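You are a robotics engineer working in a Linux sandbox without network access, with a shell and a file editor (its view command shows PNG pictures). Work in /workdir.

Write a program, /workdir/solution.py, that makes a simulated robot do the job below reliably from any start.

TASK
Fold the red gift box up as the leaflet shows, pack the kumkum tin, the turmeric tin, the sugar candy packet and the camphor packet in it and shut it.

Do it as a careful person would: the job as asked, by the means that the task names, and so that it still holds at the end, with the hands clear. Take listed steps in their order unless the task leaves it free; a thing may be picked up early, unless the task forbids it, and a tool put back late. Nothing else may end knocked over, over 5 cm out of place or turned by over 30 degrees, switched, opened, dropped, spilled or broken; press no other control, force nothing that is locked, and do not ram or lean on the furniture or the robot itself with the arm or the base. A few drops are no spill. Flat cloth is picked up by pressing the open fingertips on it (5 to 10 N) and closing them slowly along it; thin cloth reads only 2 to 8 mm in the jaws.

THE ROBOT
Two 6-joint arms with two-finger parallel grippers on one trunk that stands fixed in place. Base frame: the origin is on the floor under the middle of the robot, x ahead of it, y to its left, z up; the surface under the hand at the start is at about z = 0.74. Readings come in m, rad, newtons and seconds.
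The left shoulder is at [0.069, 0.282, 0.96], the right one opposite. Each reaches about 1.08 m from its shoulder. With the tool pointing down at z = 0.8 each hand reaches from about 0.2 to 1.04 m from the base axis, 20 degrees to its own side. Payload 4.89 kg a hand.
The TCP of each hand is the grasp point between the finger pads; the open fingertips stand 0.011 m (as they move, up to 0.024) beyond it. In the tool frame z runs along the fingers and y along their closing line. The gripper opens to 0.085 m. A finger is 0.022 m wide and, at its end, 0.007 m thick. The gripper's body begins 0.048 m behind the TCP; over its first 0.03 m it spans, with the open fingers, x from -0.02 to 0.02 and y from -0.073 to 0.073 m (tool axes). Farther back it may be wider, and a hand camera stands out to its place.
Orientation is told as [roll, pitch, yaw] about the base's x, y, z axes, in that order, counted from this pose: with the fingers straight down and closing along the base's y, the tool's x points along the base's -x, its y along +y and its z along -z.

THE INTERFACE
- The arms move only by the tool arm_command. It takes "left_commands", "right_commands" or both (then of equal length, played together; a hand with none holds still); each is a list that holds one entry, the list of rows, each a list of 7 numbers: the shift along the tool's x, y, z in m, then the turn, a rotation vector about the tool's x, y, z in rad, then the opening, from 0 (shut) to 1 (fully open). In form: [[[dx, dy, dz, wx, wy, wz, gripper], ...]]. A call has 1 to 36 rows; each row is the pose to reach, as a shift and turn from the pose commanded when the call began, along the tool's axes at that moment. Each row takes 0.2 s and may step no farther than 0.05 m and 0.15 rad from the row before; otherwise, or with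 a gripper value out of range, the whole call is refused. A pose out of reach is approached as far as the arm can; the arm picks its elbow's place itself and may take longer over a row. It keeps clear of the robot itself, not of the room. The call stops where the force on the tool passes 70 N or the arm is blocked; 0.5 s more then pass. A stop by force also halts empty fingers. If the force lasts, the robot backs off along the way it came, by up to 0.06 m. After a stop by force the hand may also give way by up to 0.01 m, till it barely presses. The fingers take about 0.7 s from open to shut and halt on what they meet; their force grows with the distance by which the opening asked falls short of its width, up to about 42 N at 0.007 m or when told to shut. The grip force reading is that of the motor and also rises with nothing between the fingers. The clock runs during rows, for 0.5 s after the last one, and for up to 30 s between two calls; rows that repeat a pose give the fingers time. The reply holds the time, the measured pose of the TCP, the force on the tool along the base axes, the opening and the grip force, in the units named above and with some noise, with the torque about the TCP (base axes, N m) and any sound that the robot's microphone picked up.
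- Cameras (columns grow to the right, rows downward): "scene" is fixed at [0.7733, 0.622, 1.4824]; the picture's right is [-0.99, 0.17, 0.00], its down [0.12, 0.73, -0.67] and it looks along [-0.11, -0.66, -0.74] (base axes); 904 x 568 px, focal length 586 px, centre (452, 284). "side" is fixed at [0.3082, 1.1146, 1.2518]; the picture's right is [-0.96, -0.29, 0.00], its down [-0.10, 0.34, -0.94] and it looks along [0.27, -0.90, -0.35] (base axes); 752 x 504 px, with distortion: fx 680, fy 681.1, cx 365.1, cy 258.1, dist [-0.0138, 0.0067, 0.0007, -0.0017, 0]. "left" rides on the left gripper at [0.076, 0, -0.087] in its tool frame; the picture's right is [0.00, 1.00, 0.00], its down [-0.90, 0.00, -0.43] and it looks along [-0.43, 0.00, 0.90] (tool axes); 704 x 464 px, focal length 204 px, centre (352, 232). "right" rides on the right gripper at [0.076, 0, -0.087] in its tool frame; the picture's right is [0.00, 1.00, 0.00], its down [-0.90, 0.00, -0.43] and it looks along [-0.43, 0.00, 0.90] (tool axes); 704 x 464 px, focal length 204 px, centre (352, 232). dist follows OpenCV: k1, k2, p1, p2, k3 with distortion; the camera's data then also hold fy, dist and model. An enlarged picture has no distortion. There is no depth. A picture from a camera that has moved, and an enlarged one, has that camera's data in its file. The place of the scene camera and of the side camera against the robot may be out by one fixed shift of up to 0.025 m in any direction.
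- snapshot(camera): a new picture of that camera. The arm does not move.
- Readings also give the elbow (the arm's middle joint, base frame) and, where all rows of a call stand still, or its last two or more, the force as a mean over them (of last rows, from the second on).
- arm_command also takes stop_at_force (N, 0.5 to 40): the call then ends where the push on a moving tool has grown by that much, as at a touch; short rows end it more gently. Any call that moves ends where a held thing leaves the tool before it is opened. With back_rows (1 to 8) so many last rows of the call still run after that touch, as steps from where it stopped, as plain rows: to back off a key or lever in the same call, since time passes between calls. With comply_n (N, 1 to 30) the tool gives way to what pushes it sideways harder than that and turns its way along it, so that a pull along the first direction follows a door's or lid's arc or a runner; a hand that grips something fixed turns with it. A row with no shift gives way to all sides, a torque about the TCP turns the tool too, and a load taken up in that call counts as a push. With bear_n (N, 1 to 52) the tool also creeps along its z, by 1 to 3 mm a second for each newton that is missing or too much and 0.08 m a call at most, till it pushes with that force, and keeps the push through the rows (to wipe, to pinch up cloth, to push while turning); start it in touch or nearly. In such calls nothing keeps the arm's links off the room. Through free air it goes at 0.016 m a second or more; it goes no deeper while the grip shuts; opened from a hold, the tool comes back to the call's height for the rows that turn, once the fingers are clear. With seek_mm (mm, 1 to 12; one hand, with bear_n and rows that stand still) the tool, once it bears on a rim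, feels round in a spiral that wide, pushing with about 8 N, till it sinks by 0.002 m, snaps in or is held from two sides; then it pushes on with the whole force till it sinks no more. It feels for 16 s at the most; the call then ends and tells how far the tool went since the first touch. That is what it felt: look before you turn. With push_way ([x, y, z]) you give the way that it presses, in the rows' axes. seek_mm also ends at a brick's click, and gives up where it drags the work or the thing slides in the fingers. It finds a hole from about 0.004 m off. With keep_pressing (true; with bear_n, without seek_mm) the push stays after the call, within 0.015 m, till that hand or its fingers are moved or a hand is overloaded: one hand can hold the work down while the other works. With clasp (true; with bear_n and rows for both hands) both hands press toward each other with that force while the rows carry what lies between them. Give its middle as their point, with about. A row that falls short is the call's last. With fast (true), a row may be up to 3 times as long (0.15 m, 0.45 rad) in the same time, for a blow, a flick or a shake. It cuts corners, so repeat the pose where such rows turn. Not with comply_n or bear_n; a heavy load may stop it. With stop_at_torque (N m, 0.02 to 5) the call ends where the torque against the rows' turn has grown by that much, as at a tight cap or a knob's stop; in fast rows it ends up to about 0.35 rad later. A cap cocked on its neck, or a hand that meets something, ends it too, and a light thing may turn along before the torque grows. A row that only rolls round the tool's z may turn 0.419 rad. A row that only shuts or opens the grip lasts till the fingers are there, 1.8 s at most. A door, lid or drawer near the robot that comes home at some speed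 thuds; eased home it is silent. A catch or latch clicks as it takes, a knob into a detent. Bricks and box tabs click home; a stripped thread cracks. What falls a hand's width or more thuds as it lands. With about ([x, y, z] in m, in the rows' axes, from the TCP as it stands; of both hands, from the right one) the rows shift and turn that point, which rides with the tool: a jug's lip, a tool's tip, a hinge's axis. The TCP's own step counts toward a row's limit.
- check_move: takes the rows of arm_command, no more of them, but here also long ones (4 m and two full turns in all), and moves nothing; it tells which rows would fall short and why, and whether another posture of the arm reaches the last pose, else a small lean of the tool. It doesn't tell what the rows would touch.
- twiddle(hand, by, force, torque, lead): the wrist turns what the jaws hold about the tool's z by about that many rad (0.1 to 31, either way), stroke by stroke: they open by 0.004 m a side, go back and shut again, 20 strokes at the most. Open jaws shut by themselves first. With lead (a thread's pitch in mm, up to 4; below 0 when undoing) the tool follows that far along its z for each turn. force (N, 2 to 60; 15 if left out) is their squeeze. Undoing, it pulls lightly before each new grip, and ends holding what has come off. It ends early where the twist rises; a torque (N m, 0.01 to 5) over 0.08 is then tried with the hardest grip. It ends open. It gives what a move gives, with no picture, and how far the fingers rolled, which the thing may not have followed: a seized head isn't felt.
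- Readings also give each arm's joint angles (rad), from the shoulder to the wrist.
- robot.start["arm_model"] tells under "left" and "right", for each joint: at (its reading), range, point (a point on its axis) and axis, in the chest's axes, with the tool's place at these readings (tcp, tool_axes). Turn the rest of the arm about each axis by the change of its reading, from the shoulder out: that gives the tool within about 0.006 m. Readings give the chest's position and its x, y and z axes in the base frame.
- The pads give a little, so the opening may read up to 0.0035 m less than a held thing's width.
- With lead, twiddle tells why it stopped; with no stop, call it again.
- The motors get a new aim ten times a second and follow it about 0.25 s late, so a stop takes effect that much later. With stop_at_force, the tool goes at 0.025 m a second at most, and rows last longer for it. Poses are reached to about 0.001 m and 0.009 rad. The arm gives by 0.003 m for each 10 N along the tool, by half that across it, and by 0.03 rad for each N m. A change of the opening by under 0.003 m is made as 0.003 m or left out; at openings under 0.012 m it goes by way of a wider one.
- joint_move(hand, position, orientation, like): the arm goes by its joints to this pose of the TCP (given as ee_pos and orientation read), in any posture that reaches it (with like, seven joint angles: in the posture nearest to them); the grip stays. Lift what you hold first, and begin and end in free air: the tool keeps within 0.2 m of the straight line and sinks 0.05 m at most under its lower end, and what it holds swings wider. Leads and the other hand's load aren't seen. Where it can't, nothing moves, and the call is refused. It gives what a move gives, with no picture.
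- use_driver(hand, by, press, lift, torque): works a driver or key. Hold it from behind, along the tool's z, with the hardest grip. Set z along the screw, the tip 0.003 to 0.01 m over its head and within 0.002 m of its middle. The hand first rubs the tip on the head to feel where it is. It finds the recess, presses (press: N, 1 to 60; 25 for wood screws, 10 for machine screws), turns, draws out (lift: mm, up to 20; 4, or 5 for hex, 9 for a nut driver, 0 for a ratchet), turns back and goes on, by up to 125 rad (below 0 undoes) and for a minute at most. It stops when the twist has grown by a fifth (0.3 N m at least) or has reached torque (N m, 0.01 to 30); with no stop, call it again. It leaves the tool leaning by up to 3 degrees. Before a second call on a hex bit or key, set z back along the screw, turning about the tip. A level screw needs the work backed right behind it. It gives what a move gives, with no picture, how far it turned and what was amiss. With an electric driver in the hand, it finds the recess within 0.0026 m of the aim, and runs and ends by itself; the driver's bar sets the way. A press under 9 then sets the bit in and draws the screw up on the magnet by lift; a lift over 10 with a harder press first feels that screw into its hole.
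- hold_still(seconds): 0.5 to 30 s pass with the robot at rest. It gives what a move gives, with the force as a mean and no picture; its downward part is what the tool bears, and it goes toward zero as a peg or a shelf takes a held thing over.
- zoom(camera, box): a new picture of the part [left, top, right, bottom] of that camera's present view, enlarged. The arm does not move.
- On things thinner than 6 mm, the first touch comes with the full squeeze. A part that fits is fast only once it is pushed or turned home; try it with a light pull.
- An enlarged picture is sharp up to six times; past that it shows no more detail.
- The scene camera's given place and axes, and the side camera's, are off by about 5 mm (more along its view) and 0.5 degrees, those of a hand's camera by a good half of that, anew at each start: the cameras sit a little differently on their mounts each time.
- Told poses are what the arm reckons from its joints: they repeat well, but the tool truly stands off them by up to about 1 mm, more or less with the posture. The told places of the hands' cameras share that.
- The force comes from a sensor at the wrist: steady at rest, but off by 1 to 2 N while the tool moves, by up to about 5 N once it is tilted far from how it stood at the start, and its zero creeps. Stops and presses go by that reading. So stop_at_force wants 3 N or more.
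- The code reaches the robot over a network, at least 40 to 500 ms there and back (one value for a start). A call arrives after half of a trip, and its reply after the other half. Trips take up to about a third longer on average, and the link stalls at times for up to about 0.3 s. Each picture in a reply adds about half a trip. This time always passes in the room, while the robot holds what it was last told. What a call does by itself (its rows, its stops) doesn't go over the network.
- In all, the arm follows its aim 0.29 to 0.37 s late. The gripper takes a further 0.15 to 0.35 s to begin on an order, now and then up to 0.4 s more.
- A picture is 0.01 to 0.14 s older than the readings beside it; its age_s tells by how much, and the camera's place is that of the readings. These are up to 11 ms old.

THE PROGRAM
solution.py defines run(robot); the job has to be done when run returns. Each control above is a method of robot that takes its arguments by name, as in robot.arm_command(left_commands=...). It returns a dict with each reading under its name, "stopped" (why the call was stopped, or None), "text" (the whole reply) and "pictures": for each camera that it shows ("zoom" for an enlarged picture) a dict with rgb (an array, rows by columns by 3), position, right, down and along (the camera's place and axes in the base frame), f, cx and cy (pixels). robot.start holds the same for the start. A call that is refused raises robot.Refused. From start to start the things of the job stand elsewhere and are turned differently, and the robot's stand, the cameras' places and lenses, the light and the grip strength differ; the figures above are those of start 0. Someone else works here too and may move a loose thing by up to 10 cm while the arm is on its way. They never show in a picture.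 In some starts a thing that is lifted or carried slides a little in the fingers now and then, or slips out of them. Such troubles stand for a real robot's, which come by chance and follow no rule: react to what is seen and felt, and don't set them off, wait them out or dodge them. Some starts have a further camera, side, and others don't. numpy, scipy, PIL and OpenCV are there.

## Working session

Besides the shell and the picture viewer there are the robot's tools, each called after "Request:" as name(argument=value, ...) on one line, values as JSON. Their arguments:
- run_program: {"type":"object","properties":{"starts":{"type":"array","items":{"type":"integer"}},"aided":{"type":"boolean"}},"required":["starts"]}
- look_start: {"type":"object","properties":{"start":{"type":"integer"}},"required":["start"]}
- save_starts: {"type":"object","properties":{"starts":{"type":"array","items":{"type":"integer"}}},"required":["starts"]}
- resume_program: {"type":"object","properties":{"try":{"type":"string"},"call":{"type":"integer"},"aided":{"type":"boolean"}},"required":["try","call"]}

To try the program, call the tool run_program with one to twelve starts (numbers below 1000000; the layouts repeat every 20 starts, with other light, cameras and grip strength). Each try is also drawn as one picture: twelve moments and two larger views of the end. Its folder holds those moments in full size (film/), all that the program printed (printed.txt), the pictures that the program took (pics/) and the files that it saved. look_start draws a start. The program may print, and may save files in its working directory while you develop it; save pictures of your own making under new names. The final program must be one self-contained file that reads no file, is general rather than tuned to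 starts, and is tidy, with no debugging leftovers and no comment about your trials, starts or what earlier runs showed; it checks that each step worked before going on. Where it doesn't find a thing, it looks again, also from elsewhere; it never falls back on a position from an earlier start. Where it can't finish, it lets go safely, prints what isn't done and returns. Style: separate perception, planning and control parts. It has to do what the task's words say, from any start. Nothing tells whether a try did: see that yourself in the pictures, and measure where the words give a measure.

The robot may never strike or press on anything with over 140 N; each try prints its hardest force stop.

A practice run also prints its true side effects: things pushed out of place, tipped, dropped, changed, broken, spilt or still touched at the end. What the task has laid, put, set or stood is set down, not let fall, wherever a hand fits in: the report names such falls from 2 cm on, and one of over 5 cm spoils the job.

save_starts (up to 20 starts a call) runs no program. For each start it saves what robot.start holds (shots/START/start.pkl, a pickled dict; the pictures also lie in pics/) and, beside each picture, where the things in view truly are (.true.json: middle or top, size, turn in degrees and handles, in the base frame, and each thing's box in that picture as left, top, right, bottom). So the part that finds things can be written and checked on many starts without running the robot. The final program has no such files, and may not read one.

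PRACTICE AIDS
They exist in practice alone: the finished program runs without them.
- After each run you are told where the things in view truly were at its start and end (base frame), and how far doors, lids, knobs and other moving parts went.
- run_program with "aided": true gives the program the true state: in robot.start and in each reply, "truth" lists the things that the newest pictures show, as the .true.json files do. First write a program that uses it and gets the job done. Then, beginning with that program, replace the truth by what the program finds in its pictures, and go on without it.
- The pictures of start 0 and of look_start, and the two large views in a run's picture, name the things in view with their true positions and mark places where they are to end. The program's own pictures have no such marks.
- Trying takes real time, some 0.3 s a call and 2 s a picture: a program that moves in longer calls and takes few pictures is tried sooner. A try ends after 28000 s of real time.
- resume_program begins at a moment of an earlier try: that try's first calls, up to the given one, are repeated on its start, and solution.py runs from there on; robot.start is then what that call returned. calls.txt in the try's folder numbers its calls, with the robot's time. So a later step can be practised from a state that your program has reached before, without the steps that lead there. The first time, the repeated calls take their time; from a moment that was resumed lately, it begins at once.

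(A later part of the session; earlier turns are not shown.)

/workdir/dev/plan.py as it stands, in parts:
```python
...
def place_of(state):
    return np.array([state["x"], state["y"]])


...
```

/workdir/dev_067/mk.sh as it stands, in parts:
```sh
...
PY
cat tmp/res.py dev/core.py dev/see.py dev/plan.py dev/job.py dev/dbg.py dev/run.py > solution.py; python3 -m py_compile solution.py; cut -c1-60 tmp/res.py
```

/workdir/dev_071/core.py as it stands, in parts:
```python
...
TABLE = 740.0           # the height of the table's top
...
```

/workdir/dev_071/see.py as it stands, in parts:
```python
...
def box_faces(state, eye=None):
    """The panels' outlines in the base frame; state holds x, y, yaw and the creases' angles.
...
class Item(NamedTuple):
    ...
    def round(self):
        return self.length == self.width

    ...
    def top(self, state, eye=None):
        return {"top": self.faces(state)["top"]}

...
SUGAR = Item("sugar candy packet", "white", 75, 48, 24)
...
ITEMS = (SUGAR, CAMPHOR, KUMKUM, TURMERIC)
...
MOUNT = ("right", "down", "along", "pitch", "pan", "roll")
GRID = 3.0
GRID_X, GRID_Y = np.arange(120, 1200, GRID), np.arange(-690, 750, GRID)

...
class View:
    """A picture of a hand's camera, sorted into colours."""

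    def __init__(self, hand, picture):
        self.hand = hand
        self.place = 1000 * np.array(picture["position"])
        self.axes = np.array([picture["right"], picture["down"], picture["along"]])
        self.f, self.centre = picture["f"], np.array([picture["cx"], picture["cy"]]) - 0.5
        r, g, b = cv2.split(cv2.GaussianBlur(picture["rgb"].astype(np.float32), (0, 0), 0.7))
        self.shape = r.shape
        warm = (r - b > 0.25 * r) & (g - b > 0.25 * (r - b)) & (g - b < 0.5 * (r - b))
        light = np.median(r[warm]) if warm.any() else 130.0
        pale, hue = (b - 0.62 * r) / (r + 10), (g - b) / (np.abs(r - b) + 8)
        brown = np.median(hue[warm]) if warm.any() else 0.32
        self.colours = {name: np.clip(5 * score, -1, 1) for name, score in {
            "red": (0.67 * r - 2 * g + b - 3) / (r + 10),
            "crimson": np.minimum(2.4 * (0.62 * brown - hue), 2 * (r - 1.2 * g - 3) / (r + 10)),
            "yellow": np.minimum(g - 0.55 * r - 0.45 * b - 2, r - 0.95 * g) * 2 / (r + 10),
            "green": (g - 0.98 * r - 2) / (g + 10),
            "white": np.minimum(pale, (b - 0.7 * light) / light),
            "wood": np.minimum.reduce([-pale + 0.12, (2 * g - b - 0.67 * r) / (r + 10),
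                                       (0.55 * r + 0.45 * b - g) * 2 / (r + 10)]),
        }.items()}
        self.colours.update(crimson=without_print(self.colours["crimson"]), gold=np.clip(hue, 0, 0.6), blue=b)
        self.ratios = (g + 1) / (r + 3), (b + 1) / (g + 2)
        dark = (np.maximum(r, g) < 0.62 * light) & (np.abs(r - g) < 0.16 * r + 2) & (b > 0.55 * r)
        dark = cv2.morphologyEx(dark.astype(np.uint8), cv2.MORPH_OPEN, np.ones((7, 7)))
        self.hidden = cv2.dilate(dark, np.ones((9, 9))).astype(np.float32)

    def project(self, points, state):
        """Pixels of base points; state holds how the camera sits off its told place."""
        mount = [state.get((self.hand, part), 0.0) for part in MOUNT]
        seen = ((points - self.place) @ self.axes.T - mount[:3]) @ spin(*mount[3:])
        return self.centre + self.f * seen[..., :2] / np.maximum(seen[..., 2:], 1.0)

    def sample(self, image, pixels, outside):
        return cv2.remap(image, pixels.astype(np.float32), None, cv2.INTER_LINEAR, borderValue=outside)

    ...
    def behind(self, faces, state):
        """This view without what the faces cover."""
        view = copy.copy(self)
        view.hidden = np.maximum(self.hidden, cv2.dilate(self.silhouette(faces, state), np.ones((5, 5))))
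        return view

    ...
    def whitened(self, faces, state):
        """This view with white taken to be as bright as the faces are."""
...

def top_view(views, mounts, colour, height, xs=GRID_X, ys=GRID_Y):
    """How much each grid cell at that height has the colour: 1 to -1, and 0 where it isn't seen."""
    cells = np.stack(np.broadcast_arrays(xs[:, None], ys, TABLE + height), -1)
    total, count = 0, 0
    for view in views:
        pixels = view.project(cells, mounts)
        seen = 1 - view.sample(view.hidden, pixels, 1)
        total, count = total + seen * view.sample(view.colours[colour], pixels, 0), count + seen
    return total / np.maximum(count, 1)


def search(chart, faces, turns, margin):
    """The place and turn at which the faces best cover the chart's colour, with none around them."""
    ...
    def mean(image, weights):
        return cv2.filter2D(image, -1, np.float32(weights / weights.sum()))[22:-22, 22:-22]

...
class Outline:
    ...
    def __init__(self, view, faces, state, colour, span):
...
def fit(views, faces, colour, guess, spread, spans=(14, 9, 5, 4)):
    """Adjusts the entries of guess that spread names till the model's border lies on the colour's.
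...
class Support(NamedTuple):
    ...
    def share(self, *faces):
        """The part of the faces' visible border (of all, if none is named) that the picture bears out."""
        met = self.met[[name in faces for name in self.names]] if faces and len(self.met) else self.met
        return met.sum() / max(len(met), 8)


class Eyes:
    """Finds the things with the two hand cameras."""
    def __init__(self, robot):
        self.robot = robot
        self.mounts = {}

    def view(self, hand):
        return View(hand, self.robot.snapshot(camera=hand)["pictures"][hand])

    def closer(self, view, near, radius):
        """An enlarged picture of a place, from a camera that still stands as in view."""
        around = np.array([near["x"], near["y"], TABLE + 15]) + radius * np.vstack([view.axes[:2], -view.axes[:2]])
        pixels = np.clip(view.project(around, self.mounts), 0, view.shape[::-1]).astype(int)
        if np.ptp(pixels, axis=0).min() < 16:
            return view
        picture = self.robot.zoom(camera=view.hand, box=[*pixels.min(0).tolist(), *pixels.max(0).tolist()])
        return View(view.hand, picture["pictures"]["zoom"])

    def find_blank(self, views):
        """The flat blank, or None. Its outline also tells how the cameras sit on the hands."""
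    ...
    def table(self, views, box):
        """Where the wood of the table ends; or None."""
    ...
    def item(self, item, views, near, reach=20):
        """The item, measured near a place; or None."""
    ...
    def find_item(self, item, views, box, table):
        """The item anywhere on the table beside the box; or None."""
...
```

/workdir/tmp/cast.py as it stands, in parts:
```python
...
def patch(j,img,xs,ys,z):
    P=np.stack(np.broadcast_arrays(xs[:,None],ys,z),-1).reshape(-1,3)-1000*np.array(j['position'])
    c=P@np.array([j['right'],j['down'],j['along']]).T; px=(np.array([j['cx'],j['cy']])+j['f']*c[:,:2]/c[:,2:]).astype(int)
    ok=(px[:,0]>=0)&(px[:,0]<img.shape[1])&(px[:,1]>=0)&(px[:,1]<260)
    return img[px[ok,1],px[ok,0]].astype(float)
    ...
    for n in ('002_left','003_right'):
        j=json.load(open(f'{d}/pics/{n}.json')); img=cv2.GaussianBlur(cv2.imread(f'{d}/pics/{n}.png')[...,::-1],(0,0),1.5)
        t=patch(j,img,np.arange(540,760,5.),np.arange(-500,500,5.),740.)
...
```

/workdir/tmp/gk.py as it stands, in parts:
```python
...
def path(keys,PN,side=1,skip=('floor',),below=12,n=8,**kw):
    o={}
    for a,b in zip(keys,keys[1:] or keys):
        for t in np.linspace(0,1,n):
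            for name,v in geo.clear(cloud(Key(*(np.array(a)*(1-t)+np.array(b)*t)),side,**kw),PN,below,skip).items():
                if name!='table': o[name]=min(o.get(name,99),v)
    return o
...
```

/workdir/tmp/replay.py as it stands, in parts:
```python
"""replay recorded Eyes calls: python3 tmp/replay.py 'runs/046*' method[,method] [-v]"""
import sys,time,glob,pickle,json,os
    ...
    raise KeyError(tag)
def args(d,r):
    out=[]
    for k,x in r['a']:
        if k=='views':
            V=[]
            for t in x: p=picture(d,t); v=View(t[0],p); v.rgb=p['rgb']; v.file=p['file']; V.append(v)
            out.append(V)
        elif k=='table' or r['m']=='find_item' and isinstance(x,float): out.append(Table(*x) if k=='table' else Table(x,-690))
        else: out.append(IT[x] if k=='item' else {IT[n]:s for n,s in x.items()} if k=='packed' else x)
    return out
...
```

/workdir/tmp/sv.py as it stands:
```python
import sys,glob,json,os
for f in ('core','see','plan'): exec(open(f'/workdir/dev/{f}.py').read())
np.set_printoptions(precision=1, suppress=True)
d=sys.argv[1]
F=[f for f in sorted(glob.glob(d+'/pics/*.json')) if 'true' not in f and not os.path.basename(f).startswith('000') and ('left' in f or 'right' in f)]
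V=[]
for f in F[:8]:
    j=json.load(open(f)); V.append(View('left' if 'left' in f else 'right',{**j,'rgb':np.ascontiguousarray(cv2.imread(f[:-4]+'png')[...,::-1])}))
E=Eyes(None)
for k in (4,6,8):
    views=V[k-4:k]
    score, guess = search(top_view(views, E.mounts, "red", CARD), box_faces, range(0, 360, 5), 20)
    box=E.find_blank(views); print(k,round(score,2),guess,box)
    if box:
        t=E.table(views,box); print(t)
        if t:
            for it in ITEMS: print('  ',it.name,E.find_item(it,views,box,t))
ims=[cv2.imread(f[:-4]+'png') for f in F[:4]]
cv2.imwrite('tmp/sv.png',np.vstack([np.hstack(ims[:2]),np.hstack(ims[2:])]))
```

Request:
save_starts(starts=[61300,61301,61302,61303,61304,61305,61306,61307,61308,61309,61310,61311,61312,61313,61314,61315,61316,61317,61318,61319])

```text
shots/61300: start.pkl, pics/000_scene.true.json, pics/000_right.true.json, pics/000_left.true.json, pics/000_side.true.json
shots/61301: start.pkl, pics/000_scene.true.json, pics/000_right.true.json, pics/000_left.true.json, pics/000_side.true.json
shots/61302: start.pkl, pics/000_scene.true.json, pics/000_right.true.json, pics/000_left.true.json, pics/000_side.true.json
shots/61303: start.pkl, pics/000_scene.true.json, pics/000_right.true.json, pics/000_left.true.json, pics/000_side.true.json
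shots/61304: start.pkl, pics/000_scene.true.json, pics/000_right.true.json, pics/000_left.true.json, pics/000_side.true.json
shots/61305: start.pkl, pics/000_scene.true.json, pics/000_right.true.json, pics/000_left.true.json, pics/000_side.true.json
shots/61306: start.pkl, pics/000_scene.true.json, pics/000_right.true.json, pics/000_left.true.json, pics/000_side.true.json
shots/61307: start.pkl, pics/000_scene.true.json, pics/000_right.true.json, pics/000_left.true.json, pics/000_side.true.json
shots/61308: start.pkl, pics/000_scene.true.json, pics/000_right.true.json, pics/000_left.true.json, pics/000_side.true.json
shots/61309: start.pkl, pics/000_scene.true.json, pics/000_right.true.json, pics/000_left.true.json, pics/000_side.true.json
shots/61310: start.pkl, pics/000_scene.true.json, pics/000_right.true.json, pics/000_left.true.json, pics/000_side.true.json
shots/61311: start.pkl, pics/000_scene.true.json, pics/000_right.true.json, pics/000_left.true.json, pics/000_side.true.json
shots/61312: start.pkl, pics/000_scene.true.json, pics/000_right.true.json, pics/000_left.true.json, pics/000_side.true.json
shots/61313: start.pkl, pics/000_scene.true.json, pics/000_right.true.json, pics/000_left.true.json, pics/000_side.true.json
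shots/61314: start.pkl, pics/000_scene.true.json, pics/000_right.true.json, pics/000_left.true.json, pics/000_side.true.json
shots/61315: start.pkl, pics/000_scene.true.json, pics/000_right.true.json, pics/000_left.true.json, pics/000_side.true.json
shots/61316: start.pkl, pics/000_scene.true.json, pics/000_right.true.json, pics/000_left.true.json, pics/000_side.true.json
shots/61317: start.pkl, pics/000_scene.true.json, pics/000_right.true.json, pics/000_left.true.json, pics/000_side.true.json
shots/61318: start.pkl, pics/000_scene.true.json, pics/000_right.true.json, pics/000_left.true.json, pics/000_side.true.json
shots/61319: start.pkl, pics/000_scene.true.json, pics/000_right.true.json, pics/000_left.true.json, pics/000_side.true.json
```

```bash
cd /workdir; cat > tmp/cast2.py <<'E'
import glob,json,os
import numpy as np, cv2
exec(open('tmp/cast.py').read().split('seen={}')[0])
R=[]
for d in sorted(glob.glob('shots/*'),key=lambda d:int(d[6:])):
    for n in ('000_left','000_right'):
        j=json.load(open(f'{d}/pics/{n}.json')); raw=cv2.imread(f'{d}/pics/{n}.png')[...,::-1]; img=cv2.GaussianBlur(raw,(0,0),1.5)
        t=patch(j,img,np.arange(540,760,5.),np.arange(-500,500,5.),740.)
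        red=(t[:,1]-t[:,2])<0.12*(t[:,0]-t[:,2]); w=np.median(t[~red],0)
        g=raw[...,1].astype(np.float32); noise=np.median(np.abs(g-cv2.medianBlur(g,3))[20:250]+0)+np.mean(np.abs(g-cv2.medianBlur(g,3))[20:250])
        sharp=np.percentile(np.abs(cv2.Sobel(g,-1,1,0))[250:],99.5)/np.percentile(g,90)
        R.append([int(d[6:]),n[4]=='r',w[0],w[1]/w[0],w[2]/w[0],noise,sharp])
R=np.array(R); print(len(R)); print(np.percentile(R[:,2:],[0,1,5,50,95,99,100],axis=0))
for k in (2,3,4,6):
    o=np.argsort(R[:,k]); print(k); print(R[o[:3]]); print(R[o[-3:]])
E
python3 tmp/cast2.py
```

```text
240
[[ 94.     0.54   0.35   0.43   1.6 ]
 [ 99.17   0.59   0.38   0.46   1.78]
 [104.     0.63   0.42   0.55   1.93]
 [130.     0.68   0.49   2.11   2.68]
 [165.     0.75   0.6    2.79   4.02]
 [188.61   0.78   0.66   2.99   4.69]
 [205.     0.94   0.77   3.37   5.4 ]]
2
[[ 5212.       1.      94.       0.68     0.49     2.05     2.69]
 [ 5212.       0.      98.       0.69     0.49     0.93     1.92]
 [61314.       0.      98.       0.67     0.49     2.82     2.88]]
[[     6.        0.      189.        0.65      0.45      0.63      2.5 ]
 [  5210.        0.      191.        0.71      0.52      2.22      2.57]
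 [250001.        0.      205.        0.66      0.46      2.81      3.41]]
3
[[250013.        0.      168.        0.54      0.35      1.96      2.71]
 [  5207.        1.      141.        0.57      0.41      1.13      3.42]
 [250010.        1.      126.        0.59      0.35      1.98      3.04]]
[[250018.        1.      138.        0.78      0.67      2.99      3.19]
 [    12.        1.      119.        0.81      0.67      2.66      2.3 ]
 [250007.        0.      106.        0.94      0.77      2.01      2.33]]
4
[[250010.        1.      126.        0.59      0.35      1.98      3.04]
 [250013.        0.      168.        0.54      0.35      1.96      2.71]
 [840025.        0.      115.        0.6       0.37      2.3       2.23]]
[[    12.        1.      119.        0.81      0.67      2.66      2.3 ]
 [250018.        1.      138.        0.78      0.67      2.99      3.19]
 [250007.        0.      106.        0.94      0.77      2.01      2.33]]
6
[[61306.       0.     134.       0.63     0.43     1.77     1.6 ]
 [   12.       0.     134.5      0.67     0.48     0.51     1.61]
 [61308.       0.     137.       0.67     0.47     0.5      1.77]]
[[ 61309.        0.      114.        0.67      0.46      2.59      4.81]
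 [250018.        0.      118.        0.7       0.52      2.34      4.82]
 [ 61311.        0.      122.        0.65      0.44      2.54      5.4 ]]
```

```bash
cd /workdir; python3 - <<'E'
p='dev/see.py'; s=open(p).read()
def rep(a,b):
    global s
    assert s.count(a)==1,a; s=s.replace(a,b)
rep('''GRID = 3.0
''','''WOOD = np.float32([130, 88, 64])        # the table top in a camera without a colour cast
GRID = 3.0
''')
rep('''    def __init__(self, hand, picture):
        self.hand = hand''','''    def __init__(self, hand, picture, gains=1.0):
        self.hand = hand''')
rep('''        r, g, b = cv2.split(cv2.GaussianBlur(picture["rgb"].astype(np.float32), (0, 0), 0.7))
''','''        self.rgb = cv2.GaussianBlur(picture["rgb"].astype(np.float32), (0, 0), 0.7) * gains
        r, g, b = cv2.split(self.rgb)
''')
rep('''def top_view(views, mounts, colour, height, xs=GRID_X, ys=GRID_Y):
    """How much each grid cell at that height has the colour: 1 to -1, and 0 where it isn't seen."""
    cells = np.stack(np.broadcast_arrays(xs[:, None], ys, TABLE + height), -1)
    total, count = 0, 0
    for view in views:
        pixels = view.project(cells, mounts)
''','''def cells(xs, ys, height):
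    return np.stack(np.broadcast_arrays(xs[:, None], ys, TABLE + height), -1)


def colour_gains(view):
    """The factors that undo a camera's colour cast, from a view of the table's middle. The red card is left out."""
    pixels = view.project(cells(np.arange(540, 700, GRID), np.arange(-500, 500, GRID), 0), {})
    greenness = view.sample(view.ratios[0], pixels, 0)
    return WOOD / np.median(view.sample(view.rgb, pixels, 0)[greenness > 0.8 * np.percentile(greenness, 75)], 0)


def top_view(views, mounts, colour, height, xs=GRID_X, ys=GRID_Y):
    """How much each grid cell at that height has the colour: 1 to -1, and 0 where it isn't seen."""
    total, count = 0, 0
    for view in views:
        pixels = view.project(cells(xs, ys, height), mounts)
''')
rep('''        self.mounts = {}

    def view(self, hand):
        return View(hand, self.robot.snapshot(camera=hand)["pictures"][hand])
''','''        self.mounts, self.gains = {}, {}

    def view(self, hand):
        """A new picture. A camera's first one, taken from high over the table, sets its colour balance."""
        picture = self.robot.snapshot(camera=hand)["pictures"][hand]
        if hand not in self.gains:
            self.gains[hand] = colour_gains(View(hand, picture))
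        return View(hand, picture, self.gains[hand])
''')
rep('''View(view.hand, picture["pictures"]["zoom"])''','''View(view.hand, picture["pictures"]["zoom"], self.gains[view.hand])''')
open(p,'w').write(s)

p='tmp/replay.py'; s=open(p).read()
rep('''v=View(t[0],p); v.rgb=p['rgb'];''','''v=View(t[0],p,gains(d,t[0]));''')
rep('''def args(d,r):''','''_g={}
def gains(d,hand):
    if os.environ.get('RAW'): return 1.0
    s=d.split('start')[1]
    if (s,hand) not in _g:
        n='002_left' if hand=='left' else '003_right'
        f=[f for f in sorted(glob.glob(f'runs/*_start{s}/pics/{n}.json')) if abs(abs(json.load(open(f))['position'][1])-.2)<.01][-1]
        _g[s,hand]=colour_gains(View(hand,{**json.load(open(f)),'rgb':cv2.imread(f[:-4]+'png')[...,::-1]}))
    return _g[s,hand]
def args(d,r):''')
open(p,'w').write(s)

p='tmp/sv.py'; s=open(p).read()
rep('''V.append(View('left' if 'left' in f else 'right',{**j,'rgb':np.ascontiguousarray(cv2.imread(f[:-4]+'png')[...,::-1])}))''','''h='left' if 'left' in f else 'right'; P={**j,'rgb':np.ascontiguousarray(cv2.imread(f[:-4]+'png')[...,::-1])}; G.setdefault(h,colour_gains(View(h,P))); V.append(View(h,P,G[h]))''')
rep('V=[]','V=[]; G={}')
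rep('''ims=[cv2.imread(f[:-4]+'png') for f in F[:4]]''','''print({h:g.round(2).tolist() for h,g in G.items()}); ims=[np.uint8(v.rgb.clip(0,255))[...,::-1] for v in V[:4]]''')
open(p,'w').write(s)
E
python3 tmp/sv.py runs/072_start250007 | cut -c1-150; nproc; for d in runs/*/records.pkl; do echo ${d:5:3}; done | uniq -c | tr '\n' ' '
```

```text
4 0.8 {'x': np.float64(513.0), 'y': np.float64(-123.0), 'yaw': 225.0} {'x': 515.2216852272493, 'y': -123.97640409963799, 'yaw': 224.68860503387828}
Table(edge=374.78787979895367, end=-663.0)
   sugar candy packet {'x': 523.6764605987211, 'y': -382.96929395764596, 'yaw': 142.49808639531244}
   camphor packet {'x': 624.4262218486776, 'y': -425.73266812693777, 'yaw': 100.72118013952014}
   kumkum tin {'x': np.float64(732.0), 'y': np.float64(228.0), 'yaw': 0.0}
   turmeric tin {'x': 658.993405875772, 'y': 360.99086016946876, 'yaw': 2.164197114007953}
6 0.81 {'x': np.float64(516.0), 'y': np.float64(-123.0), 'yaw': 225.0} {'x': 515.9294493625197, 'y': -123.67557404358956, 'yaw': 224.5891713839374}
Table(edge=374.87270034632667, end=-666.0)
   sugar candy packet {'x': 523.9524553822265, 'y': -382.81029516914776, 'yaw': 142.4827753127263}
   camphor packet {'x': 624.5734776325517, 'y': -425.3438692341043, 'yaw': 100.51028891895311}
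   kumkum tin {'x': np.float64(735.0), 'y': np.float64(237.0), 'yaw': 0.0}
   turmeric tin {'x': 658.108396293127, 'y': 361.24258670158116, 'yaw': 1.14451423806524}
8 0.83 {'x': np.float64(516.0), 'y': np.float64(-123.0), 'yaw': 225.0} {'x': 514.8113268421733, 'y': -123.52048450606434, 'yaw': 224.59732594731784}
Table(edge=374.6577212327194, end=-663.0)
   sugar candy packet {'x': 522.8373637134275, 'y': -381.757099797985, 'yaw': 142.31486510352374}
   camphor packet {'x': 623.012202740962, 'y': -425.3243951535867, 'yaw': 99.80953715049928}
   kumkum tin {'x': np.float64(732.0), 'y': np.float64(228.0), 'yaw': 0.0}
   turmeric tin {'x': 658.2993872545256, 'y': 361.25044850155155, 'yaw': -1.981438821956426}
{'left': [1.2200000286102295, 0.8700000047683716, 0.7699999809265137], 'right': [1.0, 0.949999988079071, 0.9700000286102295]}
2
      8 047       8 048      12 050       8 051      12 053       1 054       1 055       3 057       1 058       1 059       1 060       1 061       1 063       1 064       1 065       1 066       1 067       1 069       1 070 
```

```bash
cd /workdir; (time (for raw in 1 ""; do echo "#### RAW=$raw"; for m in find_item item packed; do echo "## $m"; RAW=$raw python3 tmp/replay.py 'runs/05[0137]*' $m 7 2>&1 | cut -c1-110 | tail -16; done; done)) 2>&1
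```

```text
#### RAW=1
## find_item
050_start23[6] find_item 0.00 0.00 kum [ 8.1 -4.4] 0.0 0.1s
050_start33[6] find_item 0.00 0.00 sug None
050_start37[260] find_item 0.00 0.00 sug None
050_start37[289] find_item 0.00 0.00 sug None
050_start37[301] find_item 0.00 0.00 sug None
050_start37[304] find_item 0.00 0.00 sug None
053_start27[6] find_item 0.00 0.00 kum [ 7.8 -2.1] 0.0 0.1s
053_start43[6] find_item 0.00 0.00 tur None
057_start70[6] find_item 0.00 0.00 kum [7.7 3.8] 0.0 0.1s
172 cases; error quantiles [ 1.6  5.4 99. ] none 6
## item
050_start35[238] item 0.00 0.00 sug None
050_start36[19] item 0.00 0.00 tur None
050_start37[260] item 0.00 0.00 sug None
050_start37[289] item 0.00 0.00 sug None
050_start37[301] item 0.00 0.00 sug None
051_start27[237] item 0.00 0.00 sug None
051_start28[30] item 0.00 0.00 sug None
051_start29[337] item 0.00 0.00 tur None
051_start39[29] item 0.00 0.00 kum None
053_start43[41] item 0.00 0.00 tur None
053_start50[41] item 0.00 0.00 sug None
053_start52[31] item 0.00 0.00 tur None
053_start52[338] item 0.00 0.00 tur None
053_start54[30] item 0.00 0.00 sug None
057_start61[315] item 0.00 0.00 kum None
256 cases; error quantiles [ 1.1  2.5 99. ] none 17
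## packed
050_start37[254] packed 0.00 0.00 sug None
050_start37[283] packed 0.00 0.00 sug None
053_start40[246] packed 0.00 0.00 sug None
053_start43[292] packed 0.00 0.00 tur None
053_start52[261] packed 0.00 0.00 sug None
057_start61[335] packed 0.00 0.00 kum None
136 cases; error quantiles [ 1.   2.1 99. ] none 6
#### RAW=
## find_item
050_start23[6] find_item 0.00 0.00 kum [10.9 -3.3] 0.0 0.1s
050_start37[260] find_item 0.00 0.00 sug [ 59.9 224.3] 10.7 0.1s
050_start37[289] find_item 0.00 0.00 sug None
050_start37[301] find_item 0.00 0.00 sug None
050_start37[304] find_item 0.00 0.00 sug None
051_start27[6] find_item 0.00 0.00 kum [ 7.8 -2.1] 0.0 0.1s
053_start27[6] find_item 0.00 0.00 kum [ 7.8 -2.1] 0.0 0.1s
053_start43[6] find_item 0.00 0.00 tur None
053_start50[6] find_item 0.00 0.00 kum [7.7 3.8] 0.0 0.1s
057_start70[6] find_item 0.00 0.00 kum [9.1 6.5] 0.0 0.1s
172 cases; error quantiles [ 1.6  5.  99. ] none 4
## item
050_start32[59] item 0.00 0.00 cam None
050_start35[238] item 0.00 0.00 sug None
050_start36[19] item 0.00 0.00 tur None
050_start37[260] item 0.00 0.00 sug None
050_start37[289] item 0.00 0.00 sug None
050_start37[301] item 0.00 0.00 sug None
051_start27[237] item 0.00 0.00 sug None
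051_start28[30] item 0.00 0.00 sug None
051_start39[29] item 0.00 0.00 kum None
053_start43[41] item 0.00 0.00 tur None
053_start50[41] item 0.00 0.00 sug None
053_start52[31] item 0.00 0.00 tur None
053_start52[338] item 0.00 0.00 tur None
053_start54[30] item 0.00 0.00 sug None
057_start61[315] item 0.00 0.00 kum None
256 cases; error quantiles [ 1.1  2.5 99. ] none 16
## packed
050_start37[254] packed 0.00 0.00 sug None
050_start37[283] packed 0.00 0.00 sug None
053_start40[246] packed 0.00 0.00 sug None
053_start43[292] packed 0.00 0.00 tur None
053_start52[261] packed 0.00 0.00 sug None
057_start61[335] packed 0.00 0.00 kum None
136 cases; error quantiles [ 1.   2.1 99. ] none 6

real	1m54.137s
user	3m18.724s
sys	0m18.953s
```

```bash
cd /workdir; (time (for raw in 1 ""; do echo "#### RAW=$raw"; RAW=$raw python3 tmp/replay.py 'runs/05[37]*' box 6 2>&1 | cut -c1-130 | tail -12;  RAW=$raw python3 tmp/replay.py 'runs/05[0137]*' find_blank 2.5 2>&1 | cut -c1-130 | tail -6; done)) 2>&1 | grep -v "^$\|^user\|^sys"; grep -E "\[2(4[6-9]|5[0-9]|60)\]" runs/050_start37/log.txt | cut -c1-170 | tail -9
```

```text
#### RAW=1
053_start50[77] box 0.00 0.00 red None
053_start56[58] box 0.00 0.00 red None
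555 cases; error quantiles [1.  2.  2.8] none 2
72 cases; error quantiles [1.  1.7 2. ] none 0
#### RAW=
053_start50[77] box 0.00 0.00 red None
053_start56[58] box 0.00 0.00 red None
555 cases; error quantiles [1.  2.  2.9] none 2
053_start40[6] find_blank 0.00 0.00 red [2.6 0.5] 0.5 0.7s
72 cases; error quantiles [1.1 1.7 2.2] none 0
real	2m34.588s
  [249] box 0.89 lr err [-1.   0.1] -0.3 f=89(90) b=89(90) lid=1(-0) (0.7s)
  [250] move 484s l:[-200.4  -45.6  170.1] e0.7 F[-0.7 -0.7 -0.1] w0.0/29 r:[200.  -44.7 169.8] e0.4 F[-0.5  0.1  0.2] w0.0/30 
  [252] box 0.90 lr err [-1.  -1.1] -0.6 f=89(90) b=88(90) lid=1(-0) (0.1s)
  [254] packed 0.00 sug None (0.2s)
  [255] move 486s l:[-199.7  -44.2  170. ] e0.9 F[-0.  -0.3  0.3] w0.0/28 r:[200.2 -44.4 170.7] e0.9 F[0.3 0.4 0.1] w0.0/30 
  [257] box 0.92 lr err [-0.7 -1.1] -0.5 f=89(90) b=89(90) lid=1(-0) (0.1s)
  [258] move 490s r:[555.3 179.5 107.4] e1.8 F[-0.6 -0.6  0.1] w63.6/0 
  [260] item 0.05 sug None (0.0s)
  [260] find_item 0.00 sug None (0.1s)
```

```bash
cd /workdir; cat > tmp/sv2.py <<'E'
import sys,glob,json,os
for f in ('core','see','plan'): exec(open(f'/workdir/dev/{f}.py').read())
np.set_printoptions(precision=1, suppress=True); cv2.setNumThreads(1)
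seen={}
for d in sorted(glob.glob('runs/*_start*'))[::-1]:
    s=int(d.split('start')[1])
    if s in seen or not all(os.path.exists(f'{d}/pics/{n}.json') for n in ('002_left','003_right','006_left','007_right')): continue
    if abs(json.load(open(d+'/pics/002_left.json'))['position'][1]-.2)<.01 and abs(json.load(open(d+'/pics/006_left.json'))['position'][0]-.68)<.02: seen[s]=d
def one(s):
    d=seen[s]; out=[]
    P=[(n[4:],{**json.load(open(f'{d}/pics/{n}.json')),'rgb':cv2.imread(f'{d}/pics/{n}.png')[...,::-1]}) for n in ('002_left','003_right','006_left','007_right')]
    for G in ({'left':1.0,'right':1.0},{h:colour_gains(View(h,p)) for h,p in P[:2]}):
        V=[View(h,p,G[h]) for h,p in P]; E=Eyes(None); box=E.find_blank(V); t=box and E.table(V,box)
        its=[t and E.find_item(it,V,box,t) for it in ITEMS]
        out.append([*(t or (np.nan,)*2),*np.concatenate([place_of(i) if i else [np.nan]*2 for i in its])])
    return out
if __name__=='__main__':
    from multiprocessing import Pool
    S=sorted(seen)
    with Pool(2) as p: R=np.array(p.map(one,S))
    S=np.array(S); print(len(S))
    for k,name in enumerate(('raw','balanced')):
        print(name); E=[]
        for i,s in enumerate(S):
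            ref=np.nanmedian(R[S%20==s%20].reshape(-1,10),0); e=R[i,k]-ref; E.append(np.abs(e))
            if np.isnan(e).any() or abs(e[0])>4 or abs(e[1])>15 or np.abs(e[2:]).max()>12: print('  ',s,e)
        print('   95%',np.nanpercentile(E,95,axis=0))
E
time python3 tmp/sv2.py
```

```text
104
raw
   33 [-1.6  3.   nan  nan -1.  -0.   3.   6.   0.1  2.8]
   43 [ 0.4  0.   0.1  0.1  0.  -0.4  0.   0.   nan  nan]
   250007 [  2.1 105.    2.    0.2   1.5   0.6   nan   nan   nan   nan]
   95% [1.8 5.8 2.1 2.  1.7 2.1 3.  4.3 2.2 1.7]
balanced
   3 [-0.   3.   1.1  1.2  0.5  0.4  3.   0.   nan  nan]
   43 [ 0.4  0.   0.1  0.1  0.3 -0.5  0.   0.   nan  nan]
   68 [1.3 0.  nan nan 2.2 0.1 6.  3.  0.4 1.3]
   88 [ 0.4  0.   nan  nan  0.5  0.4  0.  -9.   0.9 -0.7]
   95% [1.8 3.  2.  2.  1.7 1.8 3.  5.8 2.3 1.8]
real	2m42.361s
user	5m16.624s
sys	0m2.048s
```

```bash
cd /workdir; cat > tmp/sv3.py <<'E'
exec(open('tmp/sv2.py').read().split('def one')[0])
tiles=[]
for s in (68,88,48,33):
    d=seen[s]
    P=[(n[4:],{**json.load(open(f'{d}/pics/{n}.json')),'rgb':cv2.imread(f'{d}/pics/{n}.png')[...,::-1]}) for n in ('002_left','003_right','006_left','007_right')]
    for G in ({'left':1.0,'right':1.0},{h:colour_gains(View(h,p)) for h,p in P[:2]}):
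        V=[View(h,p,G[h]) for h,p in P]; E=Eyes(None); box=E.find_blank(V); table=E.table(V,box); item=SUGAR
        views = [view.behind(box_faces(box), E.mounts) for view in V]
        colour = top_view(views, E.mounts, item.colour, 0.8 * item.height); wood = top_view(views, E.mounts, "wood", 0)
        chart = np.float32(np.where(colour > -0.6, colour + 0.6, -np.clip(wood + 0.3, -0.5, 1)) * (colour != 0))
        chart[(np.abs(GRID_X[:, None] - table.edge - 300) > 300) | (GRID_Y < table.end)] = 0
        score, near = search(chart, item.faces, range(0, 180, 15), 18)
        guess={**E.mounts,**near}; vs=[v.whitened(item.top(near), guess) for v in views]
        st,sup=fit(vs,item.top,'white',guess,{"x": 8, "y": 8, "yaw": 8}, spans=(9, 5, 4, 3))
        print(s,round(score,2),np.array(list(near.values())),np.array([st['x'],st['y'],st['yaw']]),round(sup.share(),2),len(sup.met))
    row=[]
    for v,w in zip(views,vs):
        c=np.int32(v.project(np.array([near['x'],near['y'],TABLE+24]),E.mounts))+40
        for im in (v.rgb[...,::-1].clip(0,255),np.repeat((w.colours['white'][...,None]+1)*127*(1-.6*w.hidden[...,None]),3,2)):
            im=np.pad(im,((40,40),(40,40),(0,0))); t=im[max(c[1]-40,0):c[1]+40,max(c[0]-40,0):c[0]+40]
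            row.append(cv2.resize(np.uint8(t),(130,130)) if t.size else np.zeros((130,130,3),np.uint8))
    tiles.append(np.hstack(row))
cv2.imwrite('tmp/sv3.png',np.vstack(tiles))
E
python3 tmp/sv3.py
```

```text
68 0.68 [ 762. -270.  165.] [ 761.6 -269.3  164.3] 0.94 116
68 0.64 [ 744. -258.   90.] [ 749.7 -252.9   77.8] 0.41 119
88 0.61 [987. 159.   0.] [995.2 161.6   2.6] 0.37 54
88 0.63 [ 747. -258.   75.] [ 748.9 -252.6   74.3] 0.42 118Traceback (most recent call last):
  File "/workdir/tmp/sv3.py", line 4, in <module>
    d=seen[s]
      ~~~~^^^
KeyError: 48
```

View /workdir/tmp/sv3.png

```text
The path /workdir/tmp/sv3.png does not exist. Please provide a valid path.
```

```bash
cd /workdir; sed -i 's/(68,88,48,33)/(68,88,33)/; s/^    row=\[\]/    row=[]; near={**near,**({"x":759,"y":-269} if s!=33 else {})}/' tmp/sv3.py; sed -i 's/w.colours\[.white.\]/v.colours["white"]/' tmp/sv3.py; python3 tmp/sv3.py | tail -2
```

```text
33 0.66 [ 705. -315.  120.] [ 702.  -310.6  122.6] 0.39 113
33 0.69 [ 723. -315.   30.] [ 720.6 -313.3   33.3] 1.0 116
```

View /workdir/tmp/sv3.png

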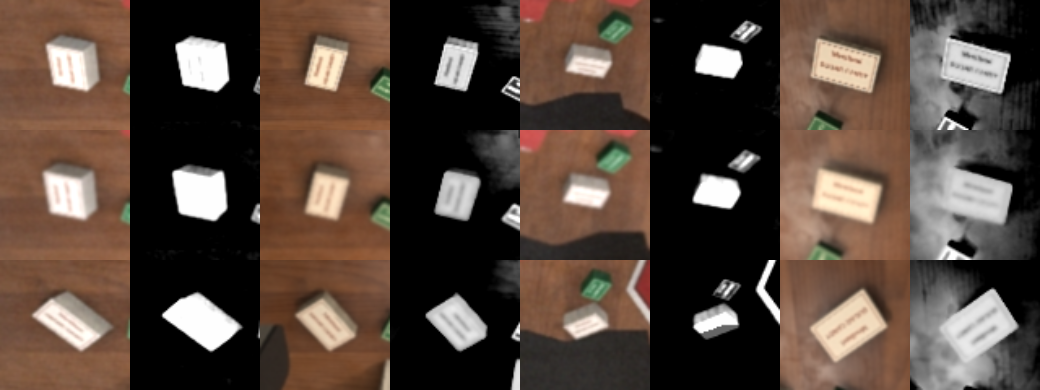

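```bash
cd /workdir && md5sum solution.py && wc -l dev/*.py && diff dev/see.py dev_071/see.py; cat dev/final.sh; cat tmp/sv2.py; cat tmp/sv3.py
```

```text
0941bd0895fca690b480957088904dc7  solution.py
   219 dev/core.py
    59 dev/dbg.py
    27 dev/e1.py
    24 dev/e2.py
    16 dev/e3.py
    17 dev/e4.py
    18 dev/e5.py
    32 dev/f1.py
     9 dev/f10.py
    22 dev/f11.py
    19 dev/f12.py
    22 dev/f13.py
    18 dev/f14.py
    16 dev/f15.py
    27 dev/f2.py
    15 dev/f3.py
    27 dev/f4.py
    33 dev/f4b.py
    12 dev/f5.py
    10 dev/f6.py
    38 dev/f7.py
     9 dev/f8.py
     5 dev/f9.py
    17 dev/g1.py
    12 dev/g2.py
   101 dev/geo.py
    15 dev/h1.py
   606 dev/job.py
   105 dev/lib.py
    11 dev/p2.py
     8 dev/p3.py
    21 dev/paths.py
   286 dev/plan.py
    17 dev/rect.py
    86 dev/run.py
   466 dev/see.py
    30 dev/steps.py
  2475 total
101d100
< WOOD = np.float32([130, 88, 64])        # the table top in a camera without a colour cast
113c112
<     def __init__(self, hand, picture, gains=1.0):
---
>     def __init__(self, hand, picture):
118,119c117
<         self.rgb = cv2.GaussianBlur(picture["rgb"].astype(np.float32), (0, 0), 0.7) * gains
<         r, g, b = cv2.split(self.rgb)
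---
>         r, g, b = cv2.split(cv2.GaussianBlur(picture["rgb"].astype(np.float32), (0, 0), 0.7))
182,192d179
< def cells(xs, ys, height):
<     return np.stack(np.broadcast_arrays(xs[:, None], ys, TABLE + height), -1)
< 
< 
< def colour_gains(view):
<     """The factors that undo a camera's colour cast, from a view of the table's middle. The red card is left out."""
<     pixels = view.project(cells(np.arange(540, 700, GRID), np.arange(-500, 500, GRID), 0), {})
<     greenness = view.sample(view.ratios[0], pixels, 0)
<     return WOOD / np.median(view.sample(view.rgb, pixels, 0)[greenness > 0.8 * np.percentile(greenness, 75)], 0)
< 
< 
194a182
>     cells = np.stack(np.broadcast_arrays(xs[:, None], ys, TABLE + height), -1)
197c185
<         pixels = view.project(cells(xs, ys, height), mounts)
---
>         pixels = view.project(cells, mounts)
346c334
<         self.mounts, self.gains = {}, {}
---
>         self.mounts = {}
349,353c337
<         """A new picture. A camera's first one, taken from high over the table, sets its colour balance."""
<         picture = self.robot.snapshot(camera=hand)["pictures"][hand]
<         if hand not in self.gains:
<             self.gains[hand] = colour_gains(View(hand, picture))
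<         return View(hand, picture, self.gains[hand])
---
>         return View(hand, self.robot.snapshot(camera=hand)["pictures"][hand])
362c346
<         return View(view.hand, picture["pictures"]["zoom"], self.gains[view.hand])
---
>         return View(view.hand, picture["pictures"]["zoom"])
#!/bin/bash
cd /workdir; cat dev/core.py dev/see.py dev/plan.py dev/job.py > solution.py; python3 -m py_compile solution.py; wc -l solution.py; md5sum solution.py
import sys,glob,json,os
for f in ('core','see','plan'): exec(open(f'/workdir/dev/{f}.py').read())
np.set_printoptions(precision=1, suppress=True); cv2.setNumThreads(1)
seen={}
for d in sorted(glob.glob('runs/*_start*'))[::-1]:
    s=int(d.split('start')[1])
    if s in seen or not all(os.path.exists(f'{d}/pics/{n}.json') for n in ('002_left','003_right','006_left','007_right')): continue
    if abs(json.load(open(d+'/pics/002_left.json'))['position'][1]-.2)<.01 and abs(json.load(open(d+'/pics/006_left.json'))['position'][0]-.68)<.02: seen[s]=d
def one(s):
    d=seen[s]; out=[]
    P=[(n[4:],{**json.load(open(f'{d}/pics/{n}.json')),'rgb':cv2.imread(f'{d}/pics/{n}.png')[...,::-1]}) for n in ('002_left','003_right','006_left','007_right')]
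    for G in ({'left':1.0,'right':1.0},{h:colour_gains(View(h,p)) for h,p in P[:2]}):
        V=[View(h,p,G[h]) for h,p in P]; E=Eyes(None); box=E.find_blank(V); t=box and E.table(V,box)
        its=[t and E.find_item(it,V,box,t) for it in ITEMS]
        out.append([*(t or (np.nan,)*2),*np.concatenate([place_of(i) if i else [np.nan]*2 for i in its])])
    return out
if __name__=='__main__':
    from multiprocessing import Pool
    S=sorted(seen)
    with Pool(2) as p: R=np.array(p.map(one,S))
    S=np.array(S); print(len(S))
    for k,name in enumerate(('raw','balanced')):
        print(name); E=[]
        for i,s in enumerate(S):
            ref=np.nanmedian(R[S%20==s%20].reshape(-1,10),0); e=R[i,k]-ref; E.append(np.abs(e))
            if np.isnan(e).any() or abs(e[0])>4 or abs(e[1])>15 or np.abs(e[2:]).max()>12: print('  ',s,e)
        print('   95%',np.nanpercentile(E,95,axis=0))
exec(open('tmp/sv2.py').read().split('def one')[0])
tiles=[]
for s in (68,88,33):
    d=seen[s]
    P=[(n[4:],{**json.load(open(f'{d}/pics/{n}.json')),'rgb':cv2.imread(f'{d}/pics/{n}.png')[...,::-1]}) for n in ('002_left','003_right','006_left','007_right')]
    for G in ({'left':1.0,'right':1.0},{h:colour_gains(View(h,p)) for h,p in P[:2]}):
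        V=[View(h,p,G[h]) for h,p in P]; E=Eyes(None); box=E.find_blank(V); table=E.table(V,box); item=SUGAR
        views = [view.behind(box_faces(box), E.mounts) for view in V]
        colour = top_view(views, E.mounts, item.colour, 0.8 * item.height); wood = top_view(views, E.mounts, "wood", 0)
        chart = np.float32(np.where(colour > -0.6, colour + 0.6, -np.clip(wood + 0.3, -0.5, 1)) * (colour != 0))
        chart[(np.abs(GRID_X[:, None] - table.edge - 300) > 300) | (GRID_Y < table.end)] = 0
        score, near = search(chart, item.faces, range(0, 180, 15), 18)
        guess={**E.mounts,**near}; vs=[v.whitened(item.top(near), guess) for v in views]
        st,sup=fit(vs,item.top,'white',guess,{"x": 8, "y": 8, "yaw": 8}, spans=(9, 5, 4, 3))
        print(s,round(score,2),np.array(list(near.values())),np.array([st['x'],st['y'],st['yaw']]),round(sup.share(),2),len(sup.met))
    row=[]; near={**near,**({"x":759,"y":-269} if s!=33 else {})}
    for v,w in zip(views,vs):
        c=np.int32(v.project(np.array([near['x'],near['y'],TABLE+24]),E.mounts))+40
        for im in (v.rgb[...,::-1].clip(0,255),np.repeat((v.colours["white"][...,None]+1)*127*(1-.6*w.hidden[...,None]),3,2)):
            im=np.pad(im,((40,40),(40,40),(0,0))); t=im[max(c[1]-40,0):c[1]+40,max(c[0]-40,0):c[0]+40]
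            row.append(cv2.resize(np.uint8(t),(130,130)) if t.size else np.zeros((130,130,3),np.uint8))
    tiles.append(np.hstack(row))
cv2.imwrite('tmp/sv3.png',np.vstack(tiles))
```

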